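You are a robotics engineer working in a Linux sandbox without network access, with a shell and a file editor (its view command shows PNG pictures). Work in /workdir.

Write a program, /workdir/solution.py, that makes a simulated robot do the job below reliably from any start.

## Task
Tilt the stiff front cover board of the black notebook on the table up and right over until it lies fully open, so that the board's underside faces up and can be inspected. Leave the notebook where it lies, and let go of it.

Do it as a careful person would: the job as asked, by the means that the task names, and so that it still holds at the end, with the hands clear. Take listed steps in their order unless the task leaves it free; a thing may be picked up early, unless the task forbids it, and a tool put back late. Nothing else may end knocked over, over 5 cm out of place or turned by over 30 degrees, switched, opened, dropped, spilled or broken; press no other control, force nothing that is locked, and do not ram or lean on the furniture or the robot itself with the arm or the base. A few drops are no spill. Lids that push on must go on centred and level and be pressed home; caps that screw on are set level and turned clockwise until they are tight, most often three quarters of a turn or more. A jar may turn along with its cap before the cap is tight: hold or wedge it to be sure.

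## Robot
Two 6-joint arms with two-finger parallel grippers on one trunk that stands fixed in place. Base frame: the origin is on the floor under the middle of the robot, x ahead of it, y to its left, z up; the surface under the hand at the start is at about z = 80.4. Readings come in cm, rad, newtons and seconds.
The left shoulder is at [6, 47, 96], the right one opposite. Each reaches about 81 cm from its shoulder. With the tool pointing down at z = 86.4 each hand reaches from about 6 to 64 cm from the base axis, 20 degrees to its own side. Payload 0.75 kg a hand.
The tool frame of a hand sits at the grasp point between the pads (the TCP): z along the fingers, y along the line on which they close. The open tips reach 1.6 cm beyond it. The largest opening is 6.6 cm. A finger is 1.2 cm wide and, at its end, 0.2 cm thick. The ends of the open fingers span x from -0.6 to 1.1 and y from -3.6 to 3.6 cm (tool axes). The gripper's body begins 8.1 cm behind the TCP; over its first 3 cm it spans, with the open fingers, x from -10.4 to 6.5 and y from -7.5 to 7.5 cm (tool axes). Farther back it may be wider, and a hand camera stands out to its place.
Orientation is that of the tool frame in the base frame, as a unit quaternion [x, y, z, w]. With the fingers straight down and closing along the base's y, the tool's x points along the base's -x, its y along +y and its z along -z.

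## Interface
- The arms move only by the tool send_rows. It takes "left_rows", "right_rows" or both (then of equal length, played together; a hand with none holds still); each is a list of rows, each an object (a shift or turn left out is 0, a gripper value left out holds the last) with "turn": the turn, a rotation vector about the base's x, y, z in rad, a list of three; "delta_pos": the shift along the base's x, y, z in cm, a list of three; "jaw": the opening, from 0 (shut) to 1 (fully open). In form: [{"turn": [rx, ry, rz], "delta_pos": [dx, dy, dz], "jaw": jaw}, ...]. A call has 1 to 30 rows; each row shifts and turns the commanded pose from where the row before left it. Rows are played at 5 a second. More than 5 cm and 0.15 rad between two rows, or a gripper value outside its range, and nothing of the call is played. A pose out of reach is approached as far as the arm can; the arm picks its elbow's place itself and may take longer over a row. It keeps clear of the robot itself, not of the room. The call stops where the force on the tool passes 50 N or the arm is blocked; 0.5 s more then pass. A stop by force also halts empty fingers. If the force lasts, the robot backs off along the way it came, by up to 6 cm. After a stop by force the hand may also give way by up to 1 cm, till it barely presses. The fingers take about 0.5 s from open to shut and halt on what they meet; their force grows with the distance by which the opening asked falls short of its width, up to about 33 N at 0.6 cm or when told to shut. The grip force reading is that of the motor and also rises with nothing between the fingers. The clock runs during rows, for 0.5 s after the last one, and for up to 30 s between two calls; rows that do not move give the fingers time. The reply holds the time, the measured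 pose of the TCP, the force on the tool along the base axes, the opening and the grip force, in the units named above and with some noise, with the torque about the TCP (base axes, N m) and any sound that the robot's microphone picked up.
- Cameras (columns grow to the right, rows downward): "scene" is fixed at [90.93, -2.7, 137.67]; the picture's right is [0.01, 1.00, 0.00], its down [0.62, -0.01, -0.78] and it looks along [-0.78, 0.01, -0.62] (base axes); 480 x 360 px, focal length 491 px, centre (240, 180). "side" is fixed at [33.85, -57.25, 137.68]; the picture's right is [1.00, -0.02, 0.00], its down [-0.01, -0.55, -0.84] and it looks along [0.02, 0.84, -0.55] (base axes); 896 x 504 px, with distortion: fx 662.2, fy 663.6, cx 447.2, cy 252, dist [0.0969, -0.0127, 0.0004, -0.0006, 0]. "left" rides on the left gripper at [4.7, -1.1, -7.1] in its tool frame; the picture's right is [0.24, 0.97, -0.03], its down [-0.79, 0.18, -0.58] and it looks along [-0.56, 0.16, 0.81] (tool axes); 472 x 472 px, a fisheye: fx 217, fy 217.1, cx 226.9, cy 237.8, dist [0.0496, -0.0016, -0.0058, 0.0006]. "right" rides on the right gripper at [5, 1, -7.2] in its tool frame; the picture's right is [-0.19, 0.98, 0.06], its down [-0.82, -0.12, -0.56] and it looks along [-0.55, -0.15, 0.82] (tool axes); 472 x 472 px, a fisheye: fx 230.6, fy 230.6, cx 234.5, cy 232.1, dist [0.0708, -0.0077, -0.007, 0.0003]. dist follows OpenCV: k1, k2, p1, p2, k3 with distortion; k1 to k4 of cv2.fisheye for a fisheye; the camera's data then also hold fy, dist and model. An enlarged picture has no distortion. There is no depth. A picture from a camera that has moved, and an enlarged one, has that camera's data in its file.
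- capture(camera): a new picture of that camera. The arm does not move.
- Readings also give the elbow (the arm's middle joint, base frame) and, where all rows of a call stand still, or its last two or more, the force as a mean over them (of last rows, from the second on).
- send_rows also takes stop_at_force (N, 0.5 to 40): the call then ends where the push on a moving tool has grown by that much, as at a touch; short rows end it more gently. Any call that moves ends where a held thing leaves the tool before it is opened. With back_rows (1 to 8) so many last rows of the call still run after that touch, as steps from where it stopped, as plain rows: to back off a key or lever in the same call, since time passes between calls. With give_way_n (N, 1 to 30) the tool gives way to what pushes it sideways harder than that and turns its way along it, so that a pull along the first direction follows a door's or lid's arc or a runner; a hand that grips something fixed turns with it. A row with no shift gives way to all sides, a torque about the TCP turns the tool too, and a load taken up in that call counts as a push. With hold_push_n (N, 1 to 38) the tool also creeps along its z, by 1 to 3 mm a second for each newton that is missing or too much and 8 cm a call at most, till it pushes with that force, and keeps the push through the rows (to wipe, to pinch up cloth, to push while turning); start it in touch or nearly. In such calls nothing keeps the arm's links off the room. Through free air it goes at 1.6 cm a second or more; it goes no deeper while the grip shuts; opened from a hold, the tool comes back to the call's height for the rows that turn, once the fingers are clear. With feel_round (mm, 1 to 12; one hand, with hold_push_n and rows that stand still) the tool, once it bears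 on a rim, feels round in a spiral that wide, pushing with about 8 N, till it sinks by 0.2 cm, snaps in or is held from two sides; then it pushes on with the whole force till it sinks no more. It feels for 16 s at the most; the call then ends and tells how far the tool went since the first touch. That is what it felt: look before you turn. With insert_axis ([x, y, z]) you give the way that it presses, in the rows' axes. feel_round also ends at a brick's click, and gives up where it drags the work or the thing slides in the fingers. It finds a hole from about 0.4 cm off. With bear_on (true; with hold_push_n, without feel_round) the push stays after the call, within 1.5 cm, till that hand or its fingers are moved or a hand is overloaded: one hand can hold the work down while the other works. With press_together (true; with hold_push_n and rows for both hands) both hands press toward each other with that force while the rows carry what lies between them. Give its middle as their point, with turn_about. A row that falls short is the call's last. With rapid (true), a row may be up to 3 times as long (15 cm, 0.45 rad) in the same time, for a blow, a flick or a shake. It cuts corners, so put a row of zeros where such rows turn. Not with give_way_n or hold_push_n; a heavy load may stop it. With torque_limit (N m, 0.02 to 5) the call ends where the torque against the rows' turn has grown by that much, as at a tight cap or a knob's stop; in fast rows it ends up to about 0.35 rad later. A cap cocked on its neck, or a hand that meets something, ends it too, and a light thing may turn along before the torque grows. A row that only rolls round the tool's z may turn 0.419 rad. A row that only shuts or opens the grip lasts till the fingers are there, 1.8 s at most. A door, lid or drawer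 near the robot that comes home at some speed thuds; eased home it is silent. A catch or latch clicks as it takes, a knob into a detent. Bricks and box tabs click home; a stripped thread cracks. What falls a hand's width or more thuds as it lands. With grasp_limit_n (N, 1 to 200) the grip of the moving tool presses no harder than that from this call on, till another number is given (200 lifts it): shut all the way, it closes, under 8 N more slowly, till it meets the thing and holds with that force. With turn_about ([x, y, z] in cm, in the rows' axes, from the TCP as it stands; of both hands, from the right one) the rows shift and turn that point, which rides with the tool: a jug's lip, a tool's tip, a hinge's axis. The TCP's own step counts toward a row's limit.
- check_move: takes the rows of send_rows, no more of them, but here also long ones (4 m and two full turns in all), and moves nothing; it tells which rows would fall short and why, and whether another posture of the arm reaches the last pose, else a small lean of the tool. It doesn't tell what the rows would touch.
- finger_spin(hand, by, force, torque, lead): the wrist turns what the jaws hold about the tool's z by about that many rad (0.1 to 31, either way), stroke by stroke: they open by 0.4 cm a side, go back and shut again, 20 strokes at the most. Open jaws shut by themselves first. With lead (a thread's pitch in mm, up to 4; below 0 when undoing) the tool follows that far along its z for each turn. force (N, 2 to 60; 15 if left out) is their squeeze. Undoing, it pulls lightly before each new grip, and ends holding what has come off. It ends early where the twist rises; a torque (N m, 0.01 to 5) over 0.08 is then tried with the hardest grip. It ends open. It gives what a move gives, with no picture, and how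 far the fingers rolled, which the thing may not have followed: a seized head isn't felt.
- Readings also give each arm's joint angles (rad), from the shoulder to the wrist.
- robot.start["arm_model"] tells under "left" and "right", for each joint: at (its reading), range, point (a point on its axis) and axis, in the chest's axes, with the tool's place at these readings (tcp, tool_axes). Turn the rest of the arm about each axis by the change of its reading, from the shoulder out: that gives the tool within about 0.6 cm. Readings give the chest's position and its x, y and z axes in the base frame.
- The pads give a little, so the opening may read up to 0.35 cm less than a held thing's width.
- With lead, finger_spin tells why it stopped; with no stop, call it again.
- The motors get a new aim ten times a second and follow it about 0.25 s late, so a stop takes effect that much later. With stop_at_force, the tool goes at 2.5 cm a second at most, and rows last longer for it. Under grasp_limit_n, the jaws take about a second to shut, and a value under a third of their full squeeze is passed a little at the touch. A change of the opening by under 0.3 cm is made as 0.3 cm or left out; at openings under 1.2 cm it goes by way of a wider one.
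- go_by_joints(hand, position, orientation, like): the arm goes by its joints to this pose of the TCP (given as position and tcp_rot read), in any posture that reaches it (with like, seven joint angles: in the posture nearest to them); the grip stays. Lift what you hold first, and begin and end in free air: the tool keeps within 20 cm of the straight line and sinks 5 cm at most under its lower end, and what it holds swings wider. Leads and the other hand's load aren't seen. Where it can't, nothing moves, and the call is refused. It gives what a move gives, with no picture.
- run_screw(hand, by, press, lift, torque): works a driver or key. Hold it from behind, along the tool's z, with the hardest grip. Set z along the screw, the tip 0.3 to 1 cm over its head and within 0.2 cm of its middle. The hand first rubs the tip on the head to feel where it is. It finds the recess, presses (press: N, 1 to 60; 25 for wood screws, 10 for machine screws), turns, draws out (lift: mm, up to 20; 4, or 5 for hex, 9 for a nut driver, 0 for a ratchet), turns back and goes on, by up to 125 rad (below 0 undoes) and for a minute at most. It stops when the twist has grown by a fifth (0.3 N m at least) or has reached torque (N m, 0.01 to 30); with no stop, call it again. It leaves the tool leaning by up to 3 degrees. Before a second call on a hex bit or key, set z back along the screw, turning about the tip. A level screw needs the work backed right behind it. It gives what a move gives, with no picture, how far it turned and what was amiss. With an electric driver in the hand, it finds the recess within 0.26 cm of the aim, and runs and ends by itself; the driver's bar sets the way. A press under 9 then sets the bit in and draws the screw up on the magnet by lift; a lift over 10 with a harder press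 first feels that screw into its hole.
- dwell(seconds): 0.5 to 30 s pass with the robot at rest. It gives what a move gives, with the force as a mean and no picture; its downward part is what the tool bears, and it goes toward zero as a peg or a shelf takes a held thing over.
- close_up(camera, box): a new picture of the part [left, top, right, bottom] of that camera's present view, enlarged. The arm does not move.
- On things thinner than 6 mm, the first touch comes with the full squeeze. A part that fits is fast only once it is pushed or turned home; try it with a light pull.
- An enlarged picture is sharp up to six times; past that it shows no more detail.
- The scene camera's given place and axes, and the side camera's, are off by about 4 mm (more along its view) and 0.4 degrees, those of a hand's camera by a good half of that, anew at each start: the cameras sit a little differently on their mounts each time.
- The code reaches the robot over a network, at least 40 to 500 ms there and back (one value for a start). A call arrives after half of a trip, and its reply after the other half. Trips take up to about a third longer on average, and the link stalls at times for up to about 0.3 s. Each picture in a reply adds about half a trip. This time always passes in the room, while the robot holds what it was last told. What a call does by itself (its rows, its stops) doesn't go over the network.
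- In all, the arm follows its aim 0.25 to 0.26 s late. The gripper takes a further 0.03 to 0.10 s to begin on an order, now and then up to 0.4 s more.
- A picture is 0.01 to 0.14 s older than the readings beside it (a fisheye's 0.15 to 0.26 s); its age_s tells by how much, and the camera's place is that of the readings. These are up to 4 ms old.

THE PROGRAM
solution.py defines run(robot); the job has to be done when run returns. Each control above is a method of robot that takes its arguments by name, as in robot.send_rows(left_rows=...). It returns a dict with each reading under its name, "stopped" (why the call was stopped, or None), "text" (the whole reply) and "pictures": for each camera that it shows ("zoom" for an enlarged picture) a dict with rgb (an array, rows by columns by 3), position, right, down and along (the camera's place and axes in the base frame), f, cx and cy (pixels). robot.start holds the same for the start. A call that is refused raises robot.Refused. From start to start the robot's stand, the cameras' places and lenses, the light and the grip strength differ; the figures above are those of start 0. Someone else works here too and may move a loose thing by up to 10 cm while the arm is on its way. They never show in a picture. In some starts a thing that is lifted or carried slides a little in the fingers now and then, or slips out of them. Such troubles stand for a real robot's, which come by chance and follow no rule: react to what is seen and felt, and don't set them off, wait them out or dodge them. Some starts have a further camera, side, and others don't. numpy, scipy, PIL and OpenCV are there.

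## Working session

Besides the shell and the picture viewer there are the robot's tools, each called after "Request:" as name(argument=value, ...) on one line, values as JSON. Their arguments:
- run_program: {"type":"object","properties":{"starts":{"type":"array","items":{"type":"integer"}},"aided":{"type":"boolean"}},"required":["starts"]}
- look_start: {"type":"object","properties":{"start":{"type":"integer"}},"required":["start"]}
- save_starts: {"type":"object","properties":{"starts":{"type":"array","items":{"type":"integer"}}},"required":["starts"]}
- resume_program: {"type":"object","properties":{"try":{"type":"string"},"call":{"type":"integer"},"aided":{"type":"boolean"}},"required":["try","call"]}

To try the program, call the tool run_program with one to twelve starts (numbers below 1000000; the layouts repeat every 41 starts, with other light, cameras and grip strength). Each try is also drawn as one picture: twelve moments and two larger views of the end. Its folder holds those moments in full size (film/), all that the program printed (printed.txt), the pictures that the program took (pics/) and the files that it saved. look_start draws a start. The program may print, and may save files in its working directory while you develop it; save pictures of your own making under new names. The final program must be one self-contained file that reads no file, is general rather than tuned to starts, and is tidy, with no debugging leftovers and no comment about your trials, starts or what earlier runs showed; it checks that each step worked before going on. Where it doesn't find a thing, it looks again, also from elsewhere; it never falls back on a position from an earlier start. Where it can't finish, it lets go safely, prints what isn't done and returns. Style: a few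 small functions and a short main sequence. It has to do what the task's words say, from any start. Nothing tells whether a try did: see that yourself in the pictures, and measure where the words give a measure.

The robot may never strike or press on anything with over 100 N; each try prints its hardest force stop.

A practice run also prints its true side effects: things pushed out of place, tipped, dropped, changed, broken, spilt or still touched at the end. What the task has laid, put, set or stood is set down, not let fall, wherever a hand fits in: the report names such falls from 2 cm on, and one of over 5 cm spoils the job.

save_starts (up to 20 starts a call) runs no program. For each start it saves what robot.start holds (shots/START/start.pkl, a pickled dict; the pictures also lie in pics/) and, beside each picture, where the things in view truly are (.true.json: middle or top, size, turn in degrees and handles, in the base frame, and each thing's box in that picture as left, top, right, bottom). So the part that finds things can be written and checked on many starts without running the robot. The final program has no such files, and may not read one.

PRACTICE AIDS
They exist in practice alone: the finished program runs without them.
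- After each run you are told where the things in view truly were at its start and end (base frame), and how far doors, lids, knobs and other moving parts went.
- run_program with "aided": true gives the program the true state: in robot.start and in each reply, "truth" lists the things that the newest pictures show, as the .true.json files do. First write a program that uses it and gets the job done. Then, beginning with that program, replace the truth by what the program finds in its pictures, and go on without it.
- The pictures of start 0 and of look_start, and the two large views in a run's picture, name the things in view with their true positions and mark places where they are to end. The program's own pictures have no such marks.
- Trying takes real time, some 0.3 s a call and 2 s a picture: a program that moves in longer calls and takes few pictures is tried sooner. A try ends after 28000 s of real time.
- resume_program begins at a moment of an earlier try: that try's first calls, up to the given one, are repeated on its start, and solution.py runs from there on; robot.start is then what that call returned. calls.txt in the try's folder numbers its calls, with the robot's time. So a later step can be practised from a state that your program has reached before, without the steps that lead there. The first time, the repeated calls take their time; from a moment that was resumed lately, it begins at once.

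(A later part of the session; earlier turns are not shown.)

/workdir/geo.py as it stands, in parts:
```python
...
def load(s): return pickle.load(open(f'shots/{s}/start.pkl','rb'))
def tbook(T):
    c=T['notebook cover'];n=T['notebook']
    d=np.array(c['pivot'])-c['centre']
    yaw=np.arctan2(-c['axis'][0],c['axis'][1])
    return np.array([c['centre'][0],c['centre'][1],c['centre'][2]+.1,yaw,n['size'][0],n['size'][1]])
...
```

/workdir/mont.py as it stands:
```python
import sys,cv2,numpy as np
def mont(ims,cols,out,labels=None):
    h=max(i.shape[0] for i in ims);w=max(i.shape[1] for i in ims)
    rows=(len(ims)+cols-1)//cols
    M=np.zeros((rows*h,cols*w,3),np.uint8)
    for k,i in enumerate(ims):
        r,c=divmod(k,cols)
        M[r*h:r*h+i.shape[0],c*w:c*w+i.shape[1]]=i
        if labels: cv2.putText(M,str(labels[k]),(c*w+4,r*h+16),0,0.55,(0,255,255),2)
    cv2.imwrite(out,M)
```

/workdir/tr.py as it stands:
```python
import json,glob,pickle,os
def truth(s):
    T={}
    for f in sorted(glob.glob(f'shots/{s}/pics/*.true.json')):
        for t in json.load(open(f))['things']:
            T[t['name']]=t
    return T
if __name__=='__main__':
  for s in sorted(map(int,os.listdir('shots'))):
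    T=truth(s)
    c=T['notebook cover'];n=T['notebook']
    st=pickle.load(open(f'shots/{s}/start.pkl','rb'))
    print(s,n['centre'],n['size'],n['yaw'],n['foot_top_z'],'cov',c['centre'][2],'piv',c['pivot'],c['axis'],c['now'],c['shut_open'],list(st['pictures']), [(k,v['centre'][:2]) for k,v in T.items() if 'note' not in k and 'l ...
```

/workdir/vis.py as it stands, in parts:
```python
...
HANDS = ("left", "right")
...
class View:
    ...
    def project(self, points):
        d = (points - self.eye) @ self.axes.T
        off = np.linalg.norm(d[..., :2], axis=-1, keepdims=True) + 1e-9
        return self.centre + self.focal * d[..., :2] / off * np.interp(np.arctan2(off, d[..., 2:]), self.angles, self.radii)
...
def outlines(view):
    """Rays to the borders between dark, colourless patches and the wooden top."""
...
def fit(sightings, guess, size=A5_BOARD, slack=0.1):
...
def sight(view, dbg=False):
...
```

View /workdir/my/h.png

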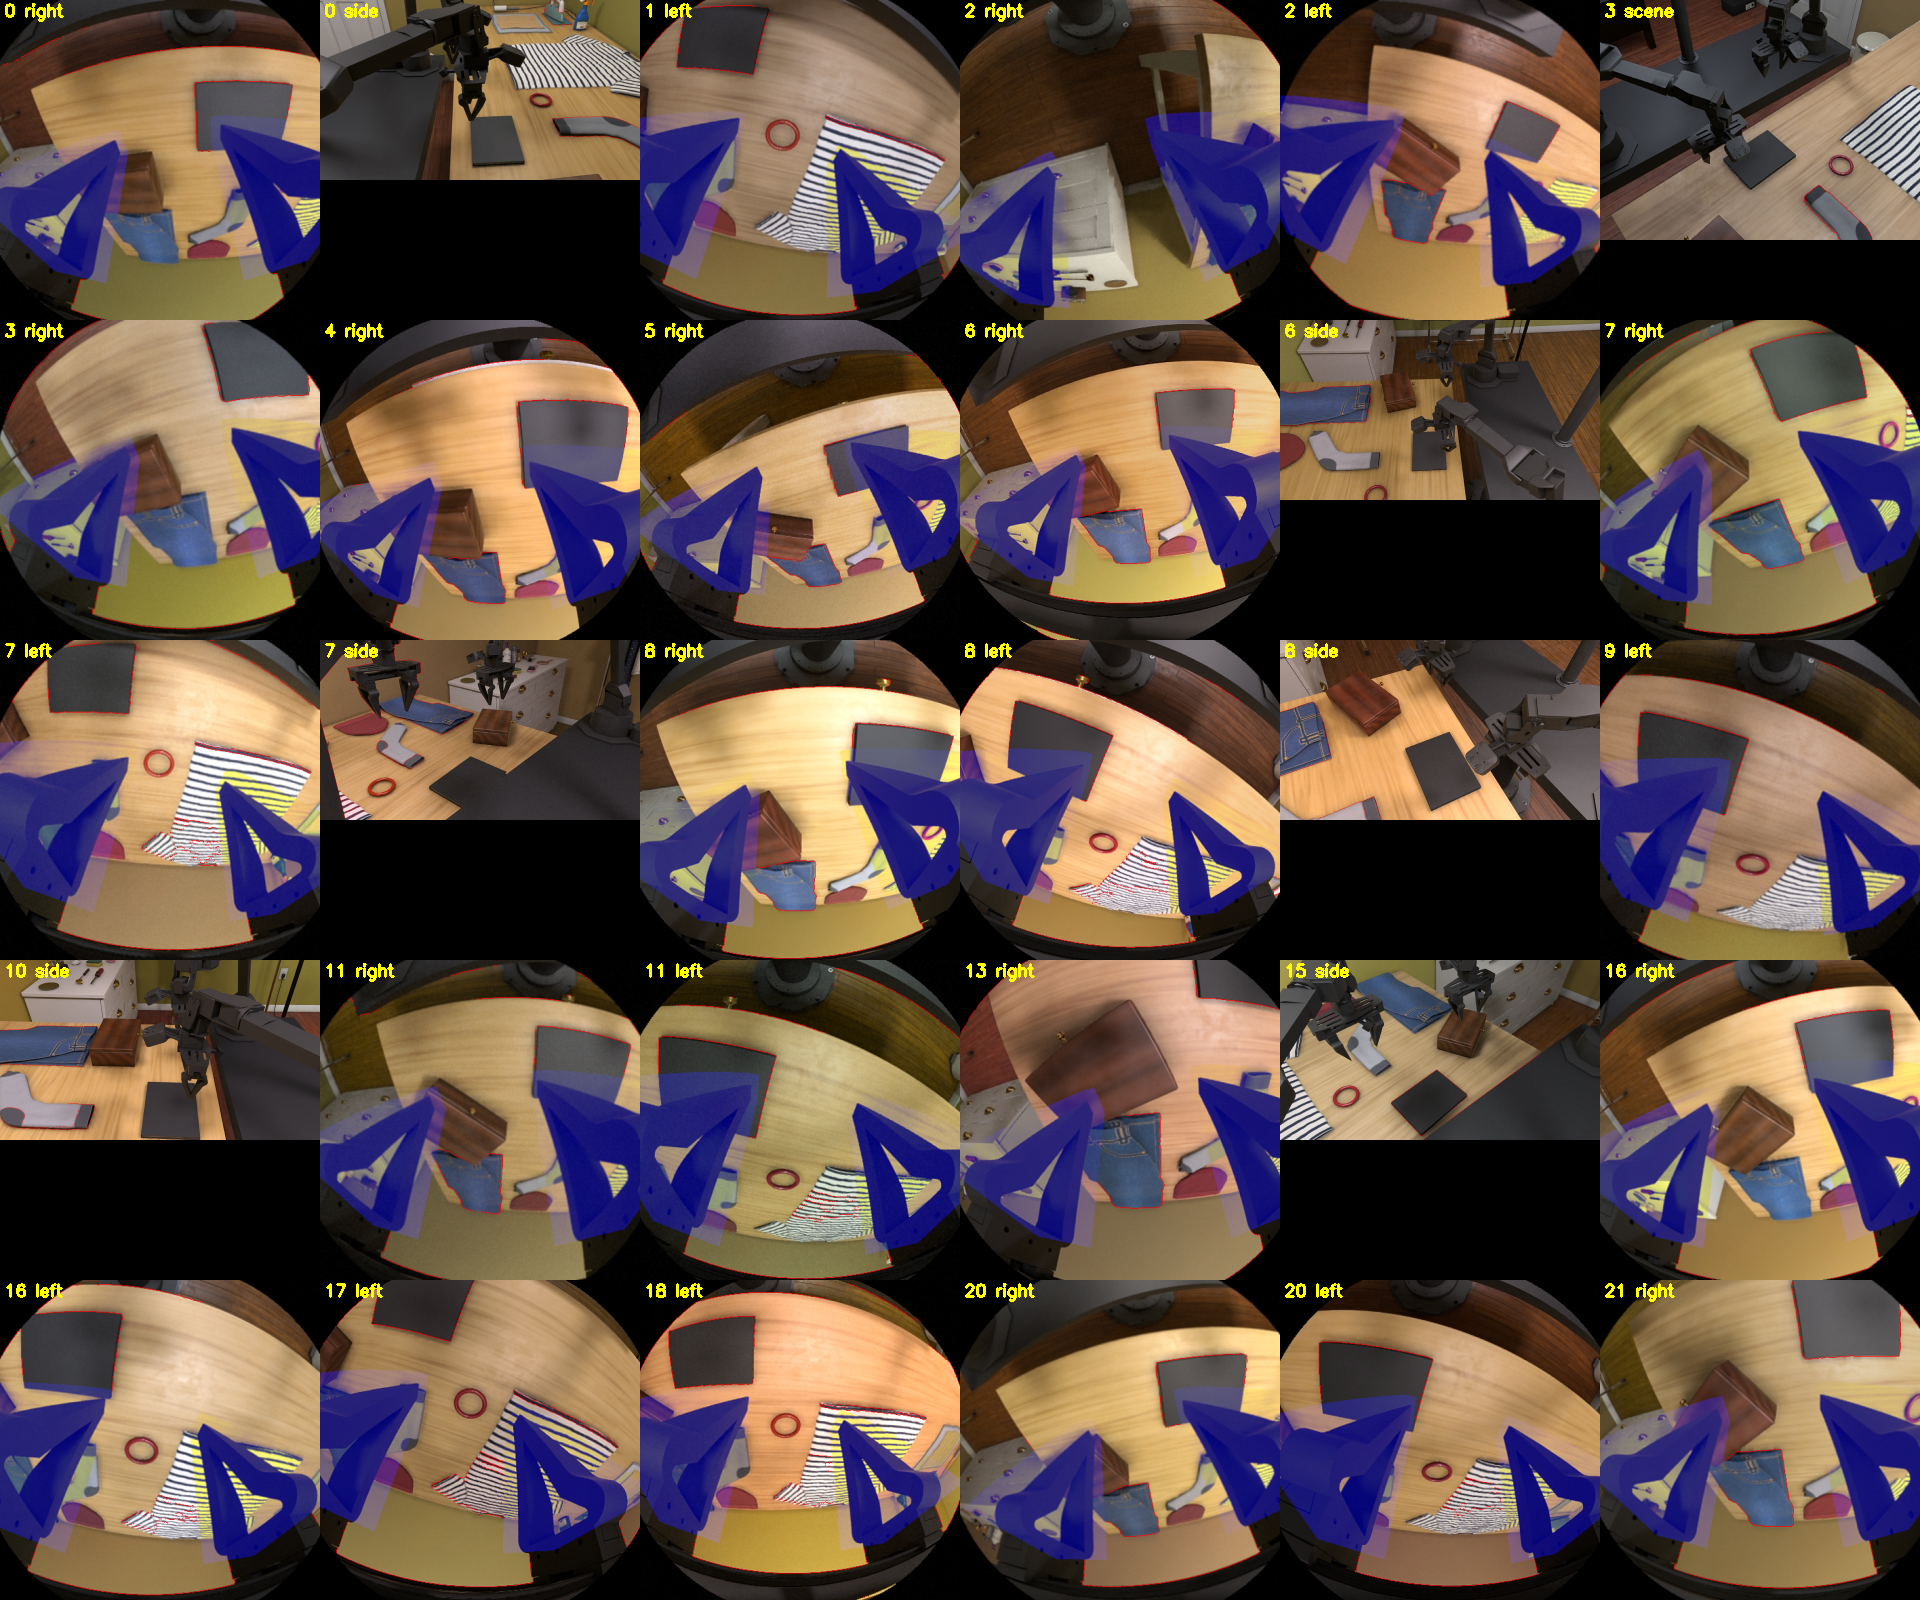

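```bash
cd /workdir; cat > t2.py <<'E'
from vis import *
from geo import load,tbook,truth
from mont import mont
import os,time,sys
np.set_printoptions(precision=2,suppress=True,linewidth=170)
ims=[];L=[]
for s in map(int,sys.argv[1:]):
    st=load(s);T=truth(s);b=tbook(T);b[2]=T['notebook']['foot_top_z'][0];print(s,b)
    for c in st['pictures']:
        v=View(c,st,(np.array(st[c+'_position']),Rotation.from_quat(st[c+'_tcp_rot']).as_matrix(),6.6) if c in HANDS else None)
        r=sight(v,True)
        im=np.uint8(v.rgb[:,:,::-1]).copy();im[v.hidden>0,0]=120
        for e in outlines(v):
            for q in e: cv2.circle(im,tuple(np.int32(q+.5)),0,(0,0,255))
        if r:
            for q in v.project(r[2]): cv2.circle(im,tuple(np.int32(q+.5)),1,(0,255,0))
        ims.append(cv2.resize(im,None,fx=480/im.shape[1],fy=480/im.shape[1],interpolation=cv2.INTER_AREA));L.append(f'{s} {c}')
mont(ims,4,'my/z.png',L)
E
python3 t2.py 1 8 73
```

```text
1 [31.5  -0.1  72.    0.12 14.3  19.4 ]
   scene [189.38 -68.07 -63.7    0.09  14.75  21.78] 0.84375 [1.   0.67 0.99 0.85] [[-0.   0.   0.   0.3 -0.3  0. ]]
   right [32.01  0.89 69.59  0.09 15.29 21.01] 0.975 [0.87 1.   1.01 1.02] [[ 0.   0.   0.  -0.3  0.3 -0. ]]
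   side [27.3  -1.86 68.22  0.11 15.37 20.9 ] 0.9875 [0.98 0.98 1.02 1.02] [[ 0.   0.   0.  -0.1 -0.   0. ]]
8 [43.    5.7  80.2  -0.12 17.1  23.1 ]
   scene [49.63  6.47 87.01 -0.11 15.35 20.94] 1.0 [1.03 1.   0.98 1.  ] [[ 0.  0.  0. -0. -0.  0.]]
   scene [26.6  -4.09  1.91  1.39 15.35 20.93] 0.75625 [0.   0.32 0.91 0.81] [[-0.   0.   0.  -0.   0.1  0. ]]
   left [42.4   7.77 82.45 -0.13 15.48 20.76] 1.0 [0.69 0.05 1.   1.01] [[ 0.   0.   0.  -0.9  0.5  0. ]]
   left [62.82 26.96 97.76  0.72 15.19 21.16] 0.23125 [0.39 0.35 0.72 0.08] [[ 0.   0.   0.   0.7 -1.3  0. ]]
   side [ 77.08 -16.95  96.11  -0.11  15.3   21.  ] 0.8625 [0.5  0.   0.75 0.76] [[ 0.  -0.   0.   0.2  0.3  0. ]]
73 [33.7  -0.3  71.9   0.02 13.3  18.  ]
   scene [ 20.22 -18.61 114.89   0.36  14.84  21.65] 0.10625 [0.09 0.16 0.76 0.12] [[ 0.  -0.   0.   0.2 -0.7 -0. ]]
   scene [39.98  5.55 62.16  0.01 15.2  21.13] 0.975 [0.9  0.98 1.04 1.04] [[-0.   0.   0.  -0.1 -0.  -0. ]]
   right [34.45  1.39 68.08 -0.04 15.27 21.04] 0.70625 [0.93 1.01 0.8  0.81] [[ 0.   0.   0.  -0.2 -0.5 -0. ]]
   left [33.79 -2.91 65.52 -0.02 15.35 20.93] 1.0 [0.99 1.   0.99 1.03] [[ 0.  -0.   0.   0.2 -0.1  0. ]]
   left [ 69.48  29.67 105.96   1.91  15.3   21.  ] 0.8875 [ 0.96  1.54  0.05 10.46] [[ 0.  -0.   0.  -0.2 -2.4 -0. ]]
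   side [26.65 -1.14 61.79  0.02 15.33 20.96] 1.0 [1.02 0.99 1.03 1.02] [[ 0. -0.  0. -0.  0.  0.]]
```

View /workdir/my/z.png

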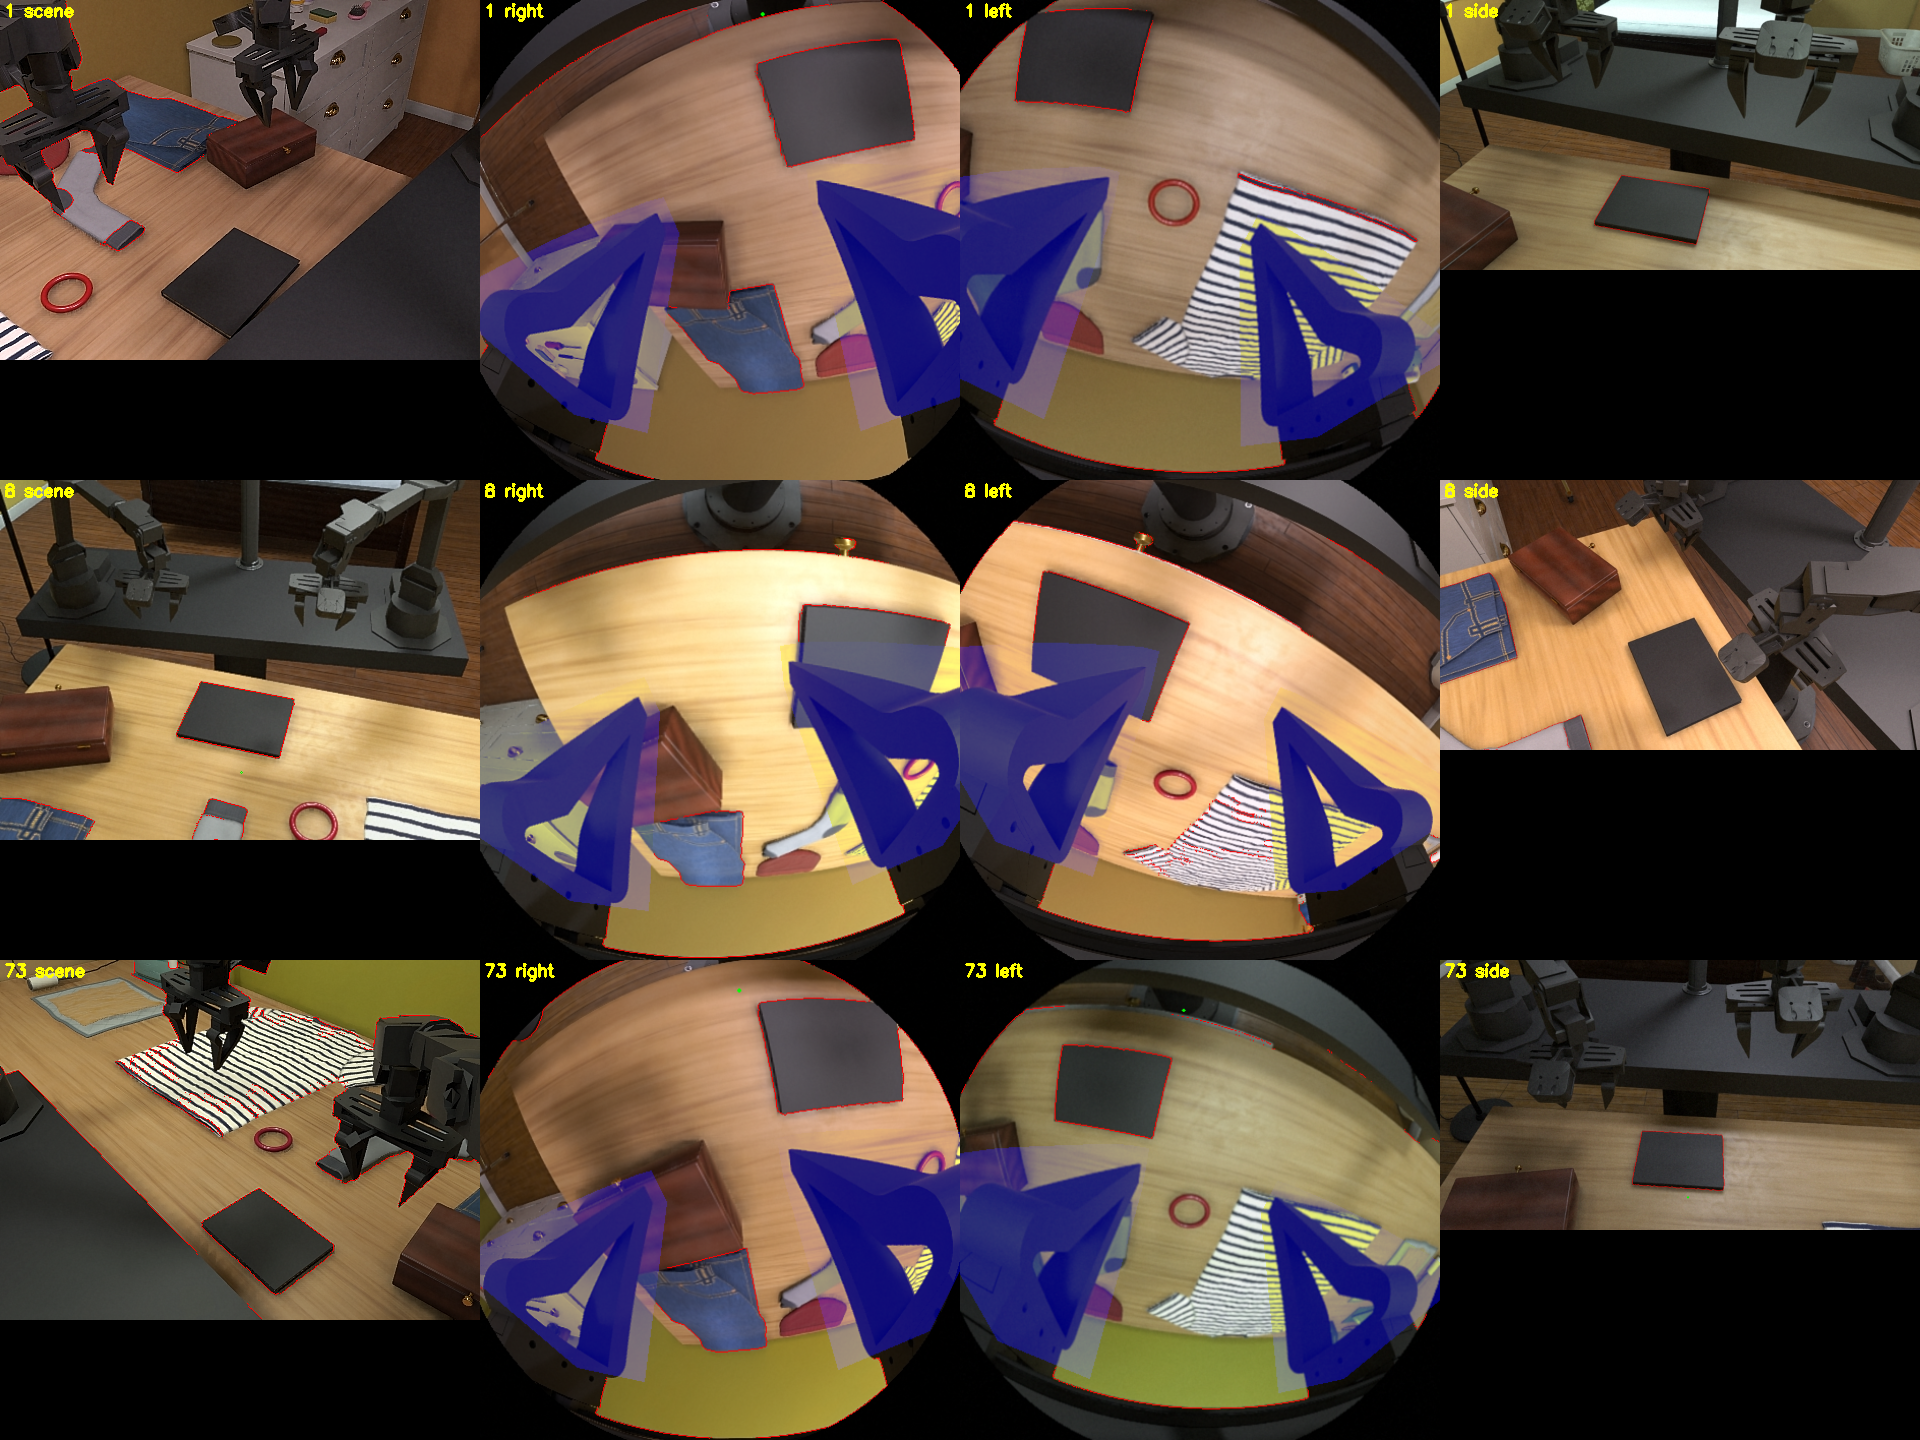

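```bash
cd /workdir; ls; cat > t3.py <<'E'
from vis import *
from geo import load,tbook,truth
import json,glob,sys
from mont import mont
np.set_printoptions(precision=2,suppress=True,linewidth=170)
def runview(f,s,c='left',g=6.6):
    st=load(s);p0=st['pictures'][c];R0=Rotation.from_quat(st[c+'_tcp_rot']).as_matrix();t0=np.array(st[c+'_position'])
    A0=np.array([p0['right'],p0['down'],p0['along']])
    p=json.load(open(f[:-3]+'json'));p['rgb']=cv2.imread(f)[:,:,::-1]
    A=np.array([p['right'],p['down'],p['along']]);R=A.T@A0@R0;t=p['position']-R@R0.T@(p0['position']-t0)
    return View(c,{'pictures':{c:p}},(t,R,g)),t,R
if __name__=='__main__':
  ims=[]
  for d,s in(('005_start0',0),('007_start0',0),('007_start7',7),('007_start11',11)):
    T=truth(s);b=tbook(T);b[2]=T['notebook']['foot_top_z'][0];print(d,b)
    for f in sorted(glob.glob(f'runs/{d}/pics/*left.png')):
        v,t,R=runview(f,s);r=sight(v)
        im=np.uint8(v.rgb[:,:,::-1]).copy();im[v.hidden>0,0]=120
        for e in outlines(v):
            for q in e: cv2.circle(im,tuple(np.int32(q+.5)),0,(0,0,255))
        if '000_' not in f: ims.append(im)
        if not r: print(f,'none');sight(v,True);continue
        bk,e,m=fit([(v,r[2])],r[1],b[4:6],.002)
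        print(f[-12:],t,(bk.values-b)*[1,1,1,57.3,1,1],e[0]*[.5,.5,.5,2.87,2.87,2.87],np.median(np.abs(m[0].max(1))).round(2),r[1].values[4]/r[1].values[5])
  mont(ims[:8],4,'my/z.png')
E
OMP_NUM_THREADS=1 python3 t3.py
```

```text
geo.py
kin.py
lib0.py
lib1.py
mont.py
my
pics
runs
shots
show.py
solution.py
start0
t1.py
t2.py
tr.py
vis.py
005_start0 [40.   -0.1  80.4   0.04 15.5  21.  ]
000_left.png [ 26.9   10.9  106.32] [-0.82 -1.08 -0.37 -2.07 -0.    0.  ] [ 0.   -0.    0.    1.11  0.15  0.  ] 0.22 0.732268883407545
003_left.png [34.99 12.67 96.8 ] [ 0.35  0.14 -0.18  1.29 -0.    0.  ] [0.   0.   0.   0.01 2.01 0.  ] 0.14 0.7335710670239135
006_left.png [35.1  11.91 88.64] [ 0.02  0.19 -0.51  0.8   0.   -0.  ] [ 0.    0.    0.   -1.31  2.34  0.  ] 0.15 0.7382055046086705
011_left.png [35.13 11.72 86.85] [-0.03  0.21 -0.31  0.59  0.   -0.  ] [ 0.    0.    0.   -1.41  2.58  0.  ] 0.16 0.7381447319003469
022_left.png [35.13 11.77 83.91] [-0.04  0.21 -0.35  0.48  0.   -0.  ] [ 0.    0.    0.   -1.65  2.44  0.  ] 0.17 0.7335251975645417
037_left.png [34.68 11.99 85.21] [-0.04  0.22 -0.32  0.59  0.   -0.  ] [ 0.    0.    0.   -1.47  2.55  0.  ] 0.2 0.7337277498645777
007_start0 [40.   -0.1  80.4   0.04 15.5  21.  ]
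000_left.png [ 26.9   10.9  106.32] [-0.82 -1.08 -0.37 -2.07 -0.    0.  ] [ 0.   -0.    0.    1.11  0.15  0.  ] 0.22 0.732268883407545
003_left.png [35.05 12.96 96.9 ] [ 0.43  0.24 -0.25  1.56 -0.    0.  ] [ 0.   -0.    0.   -0.14  2.24  0.  ] 0.17 0.7333434282241184
009_left.png [34.85 12.9  88.87] [ 0.07  0.17 -0.3   0.75 -0.    0.  ] [ 0.   -0.    0.   -1.44  2.64  0.  ] 0.15 0.7333326581891034
007_start7 [30.8   2.2  74.3   0.11 15.6  21.1 ]
runs/007_start7/pics/000_left.png none
   left [66.11 36.87 88.52 -0.3  15.25 21.07] 0.19375 [0.41 0.36 0.36 0.31] [[-0.   0.   0.   1.1 -1.4  0. ]]
003_left.png [25.   14.98 90.81] [ 1.78  0.58 -0.17  2.84 -0.    0.  ] [ 0.   -0.    0.    0.75  0.51  0.  ] 0.14 0.732993454545117
009_left.png [24.82 14.84 82.93] [ 1.86  0.58 -0.21  2.35 -0.    0.  ] [ 0.    0.    0.   -0.18  1.24  0.  ] 0.18 0.7329671238507525
007_start11 [42.9  -7.2  80.7  -0.12 17.2  23.3 ]
runs/007_start11/pics/000_left.png none
   left [40.96 -6.26 83.36 -0.14 15.28 21.02] 0.9875 [0.49 0.07 1.03 1.02] [[ 0.  -0.   0.   0.5 -0.2  0. ]]
   left [82.08 27.3  82.41  0.01 15.24 21.08] 0.3375 [0.64 0.61 0.49 0.46] [[ 0.   0.   0.   0.8 -0.8 -0. ]]
003_left.png [39.2   7.64 97.16] [ 0.71 -0.27  0.41  0.95 -0.    0.  ] [ 0.   -0.    0.    1.89  0.98  0.  ] 0.16 0.7357807287865099
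009_left.png [39.39  7.81 89.14] [ 0.82 -0.3   0.31  1.08 -0.    0.  ] [ 0.   -0.    0.    1.45  1.43  0.  ] 0.16 0.7328049423148585
```

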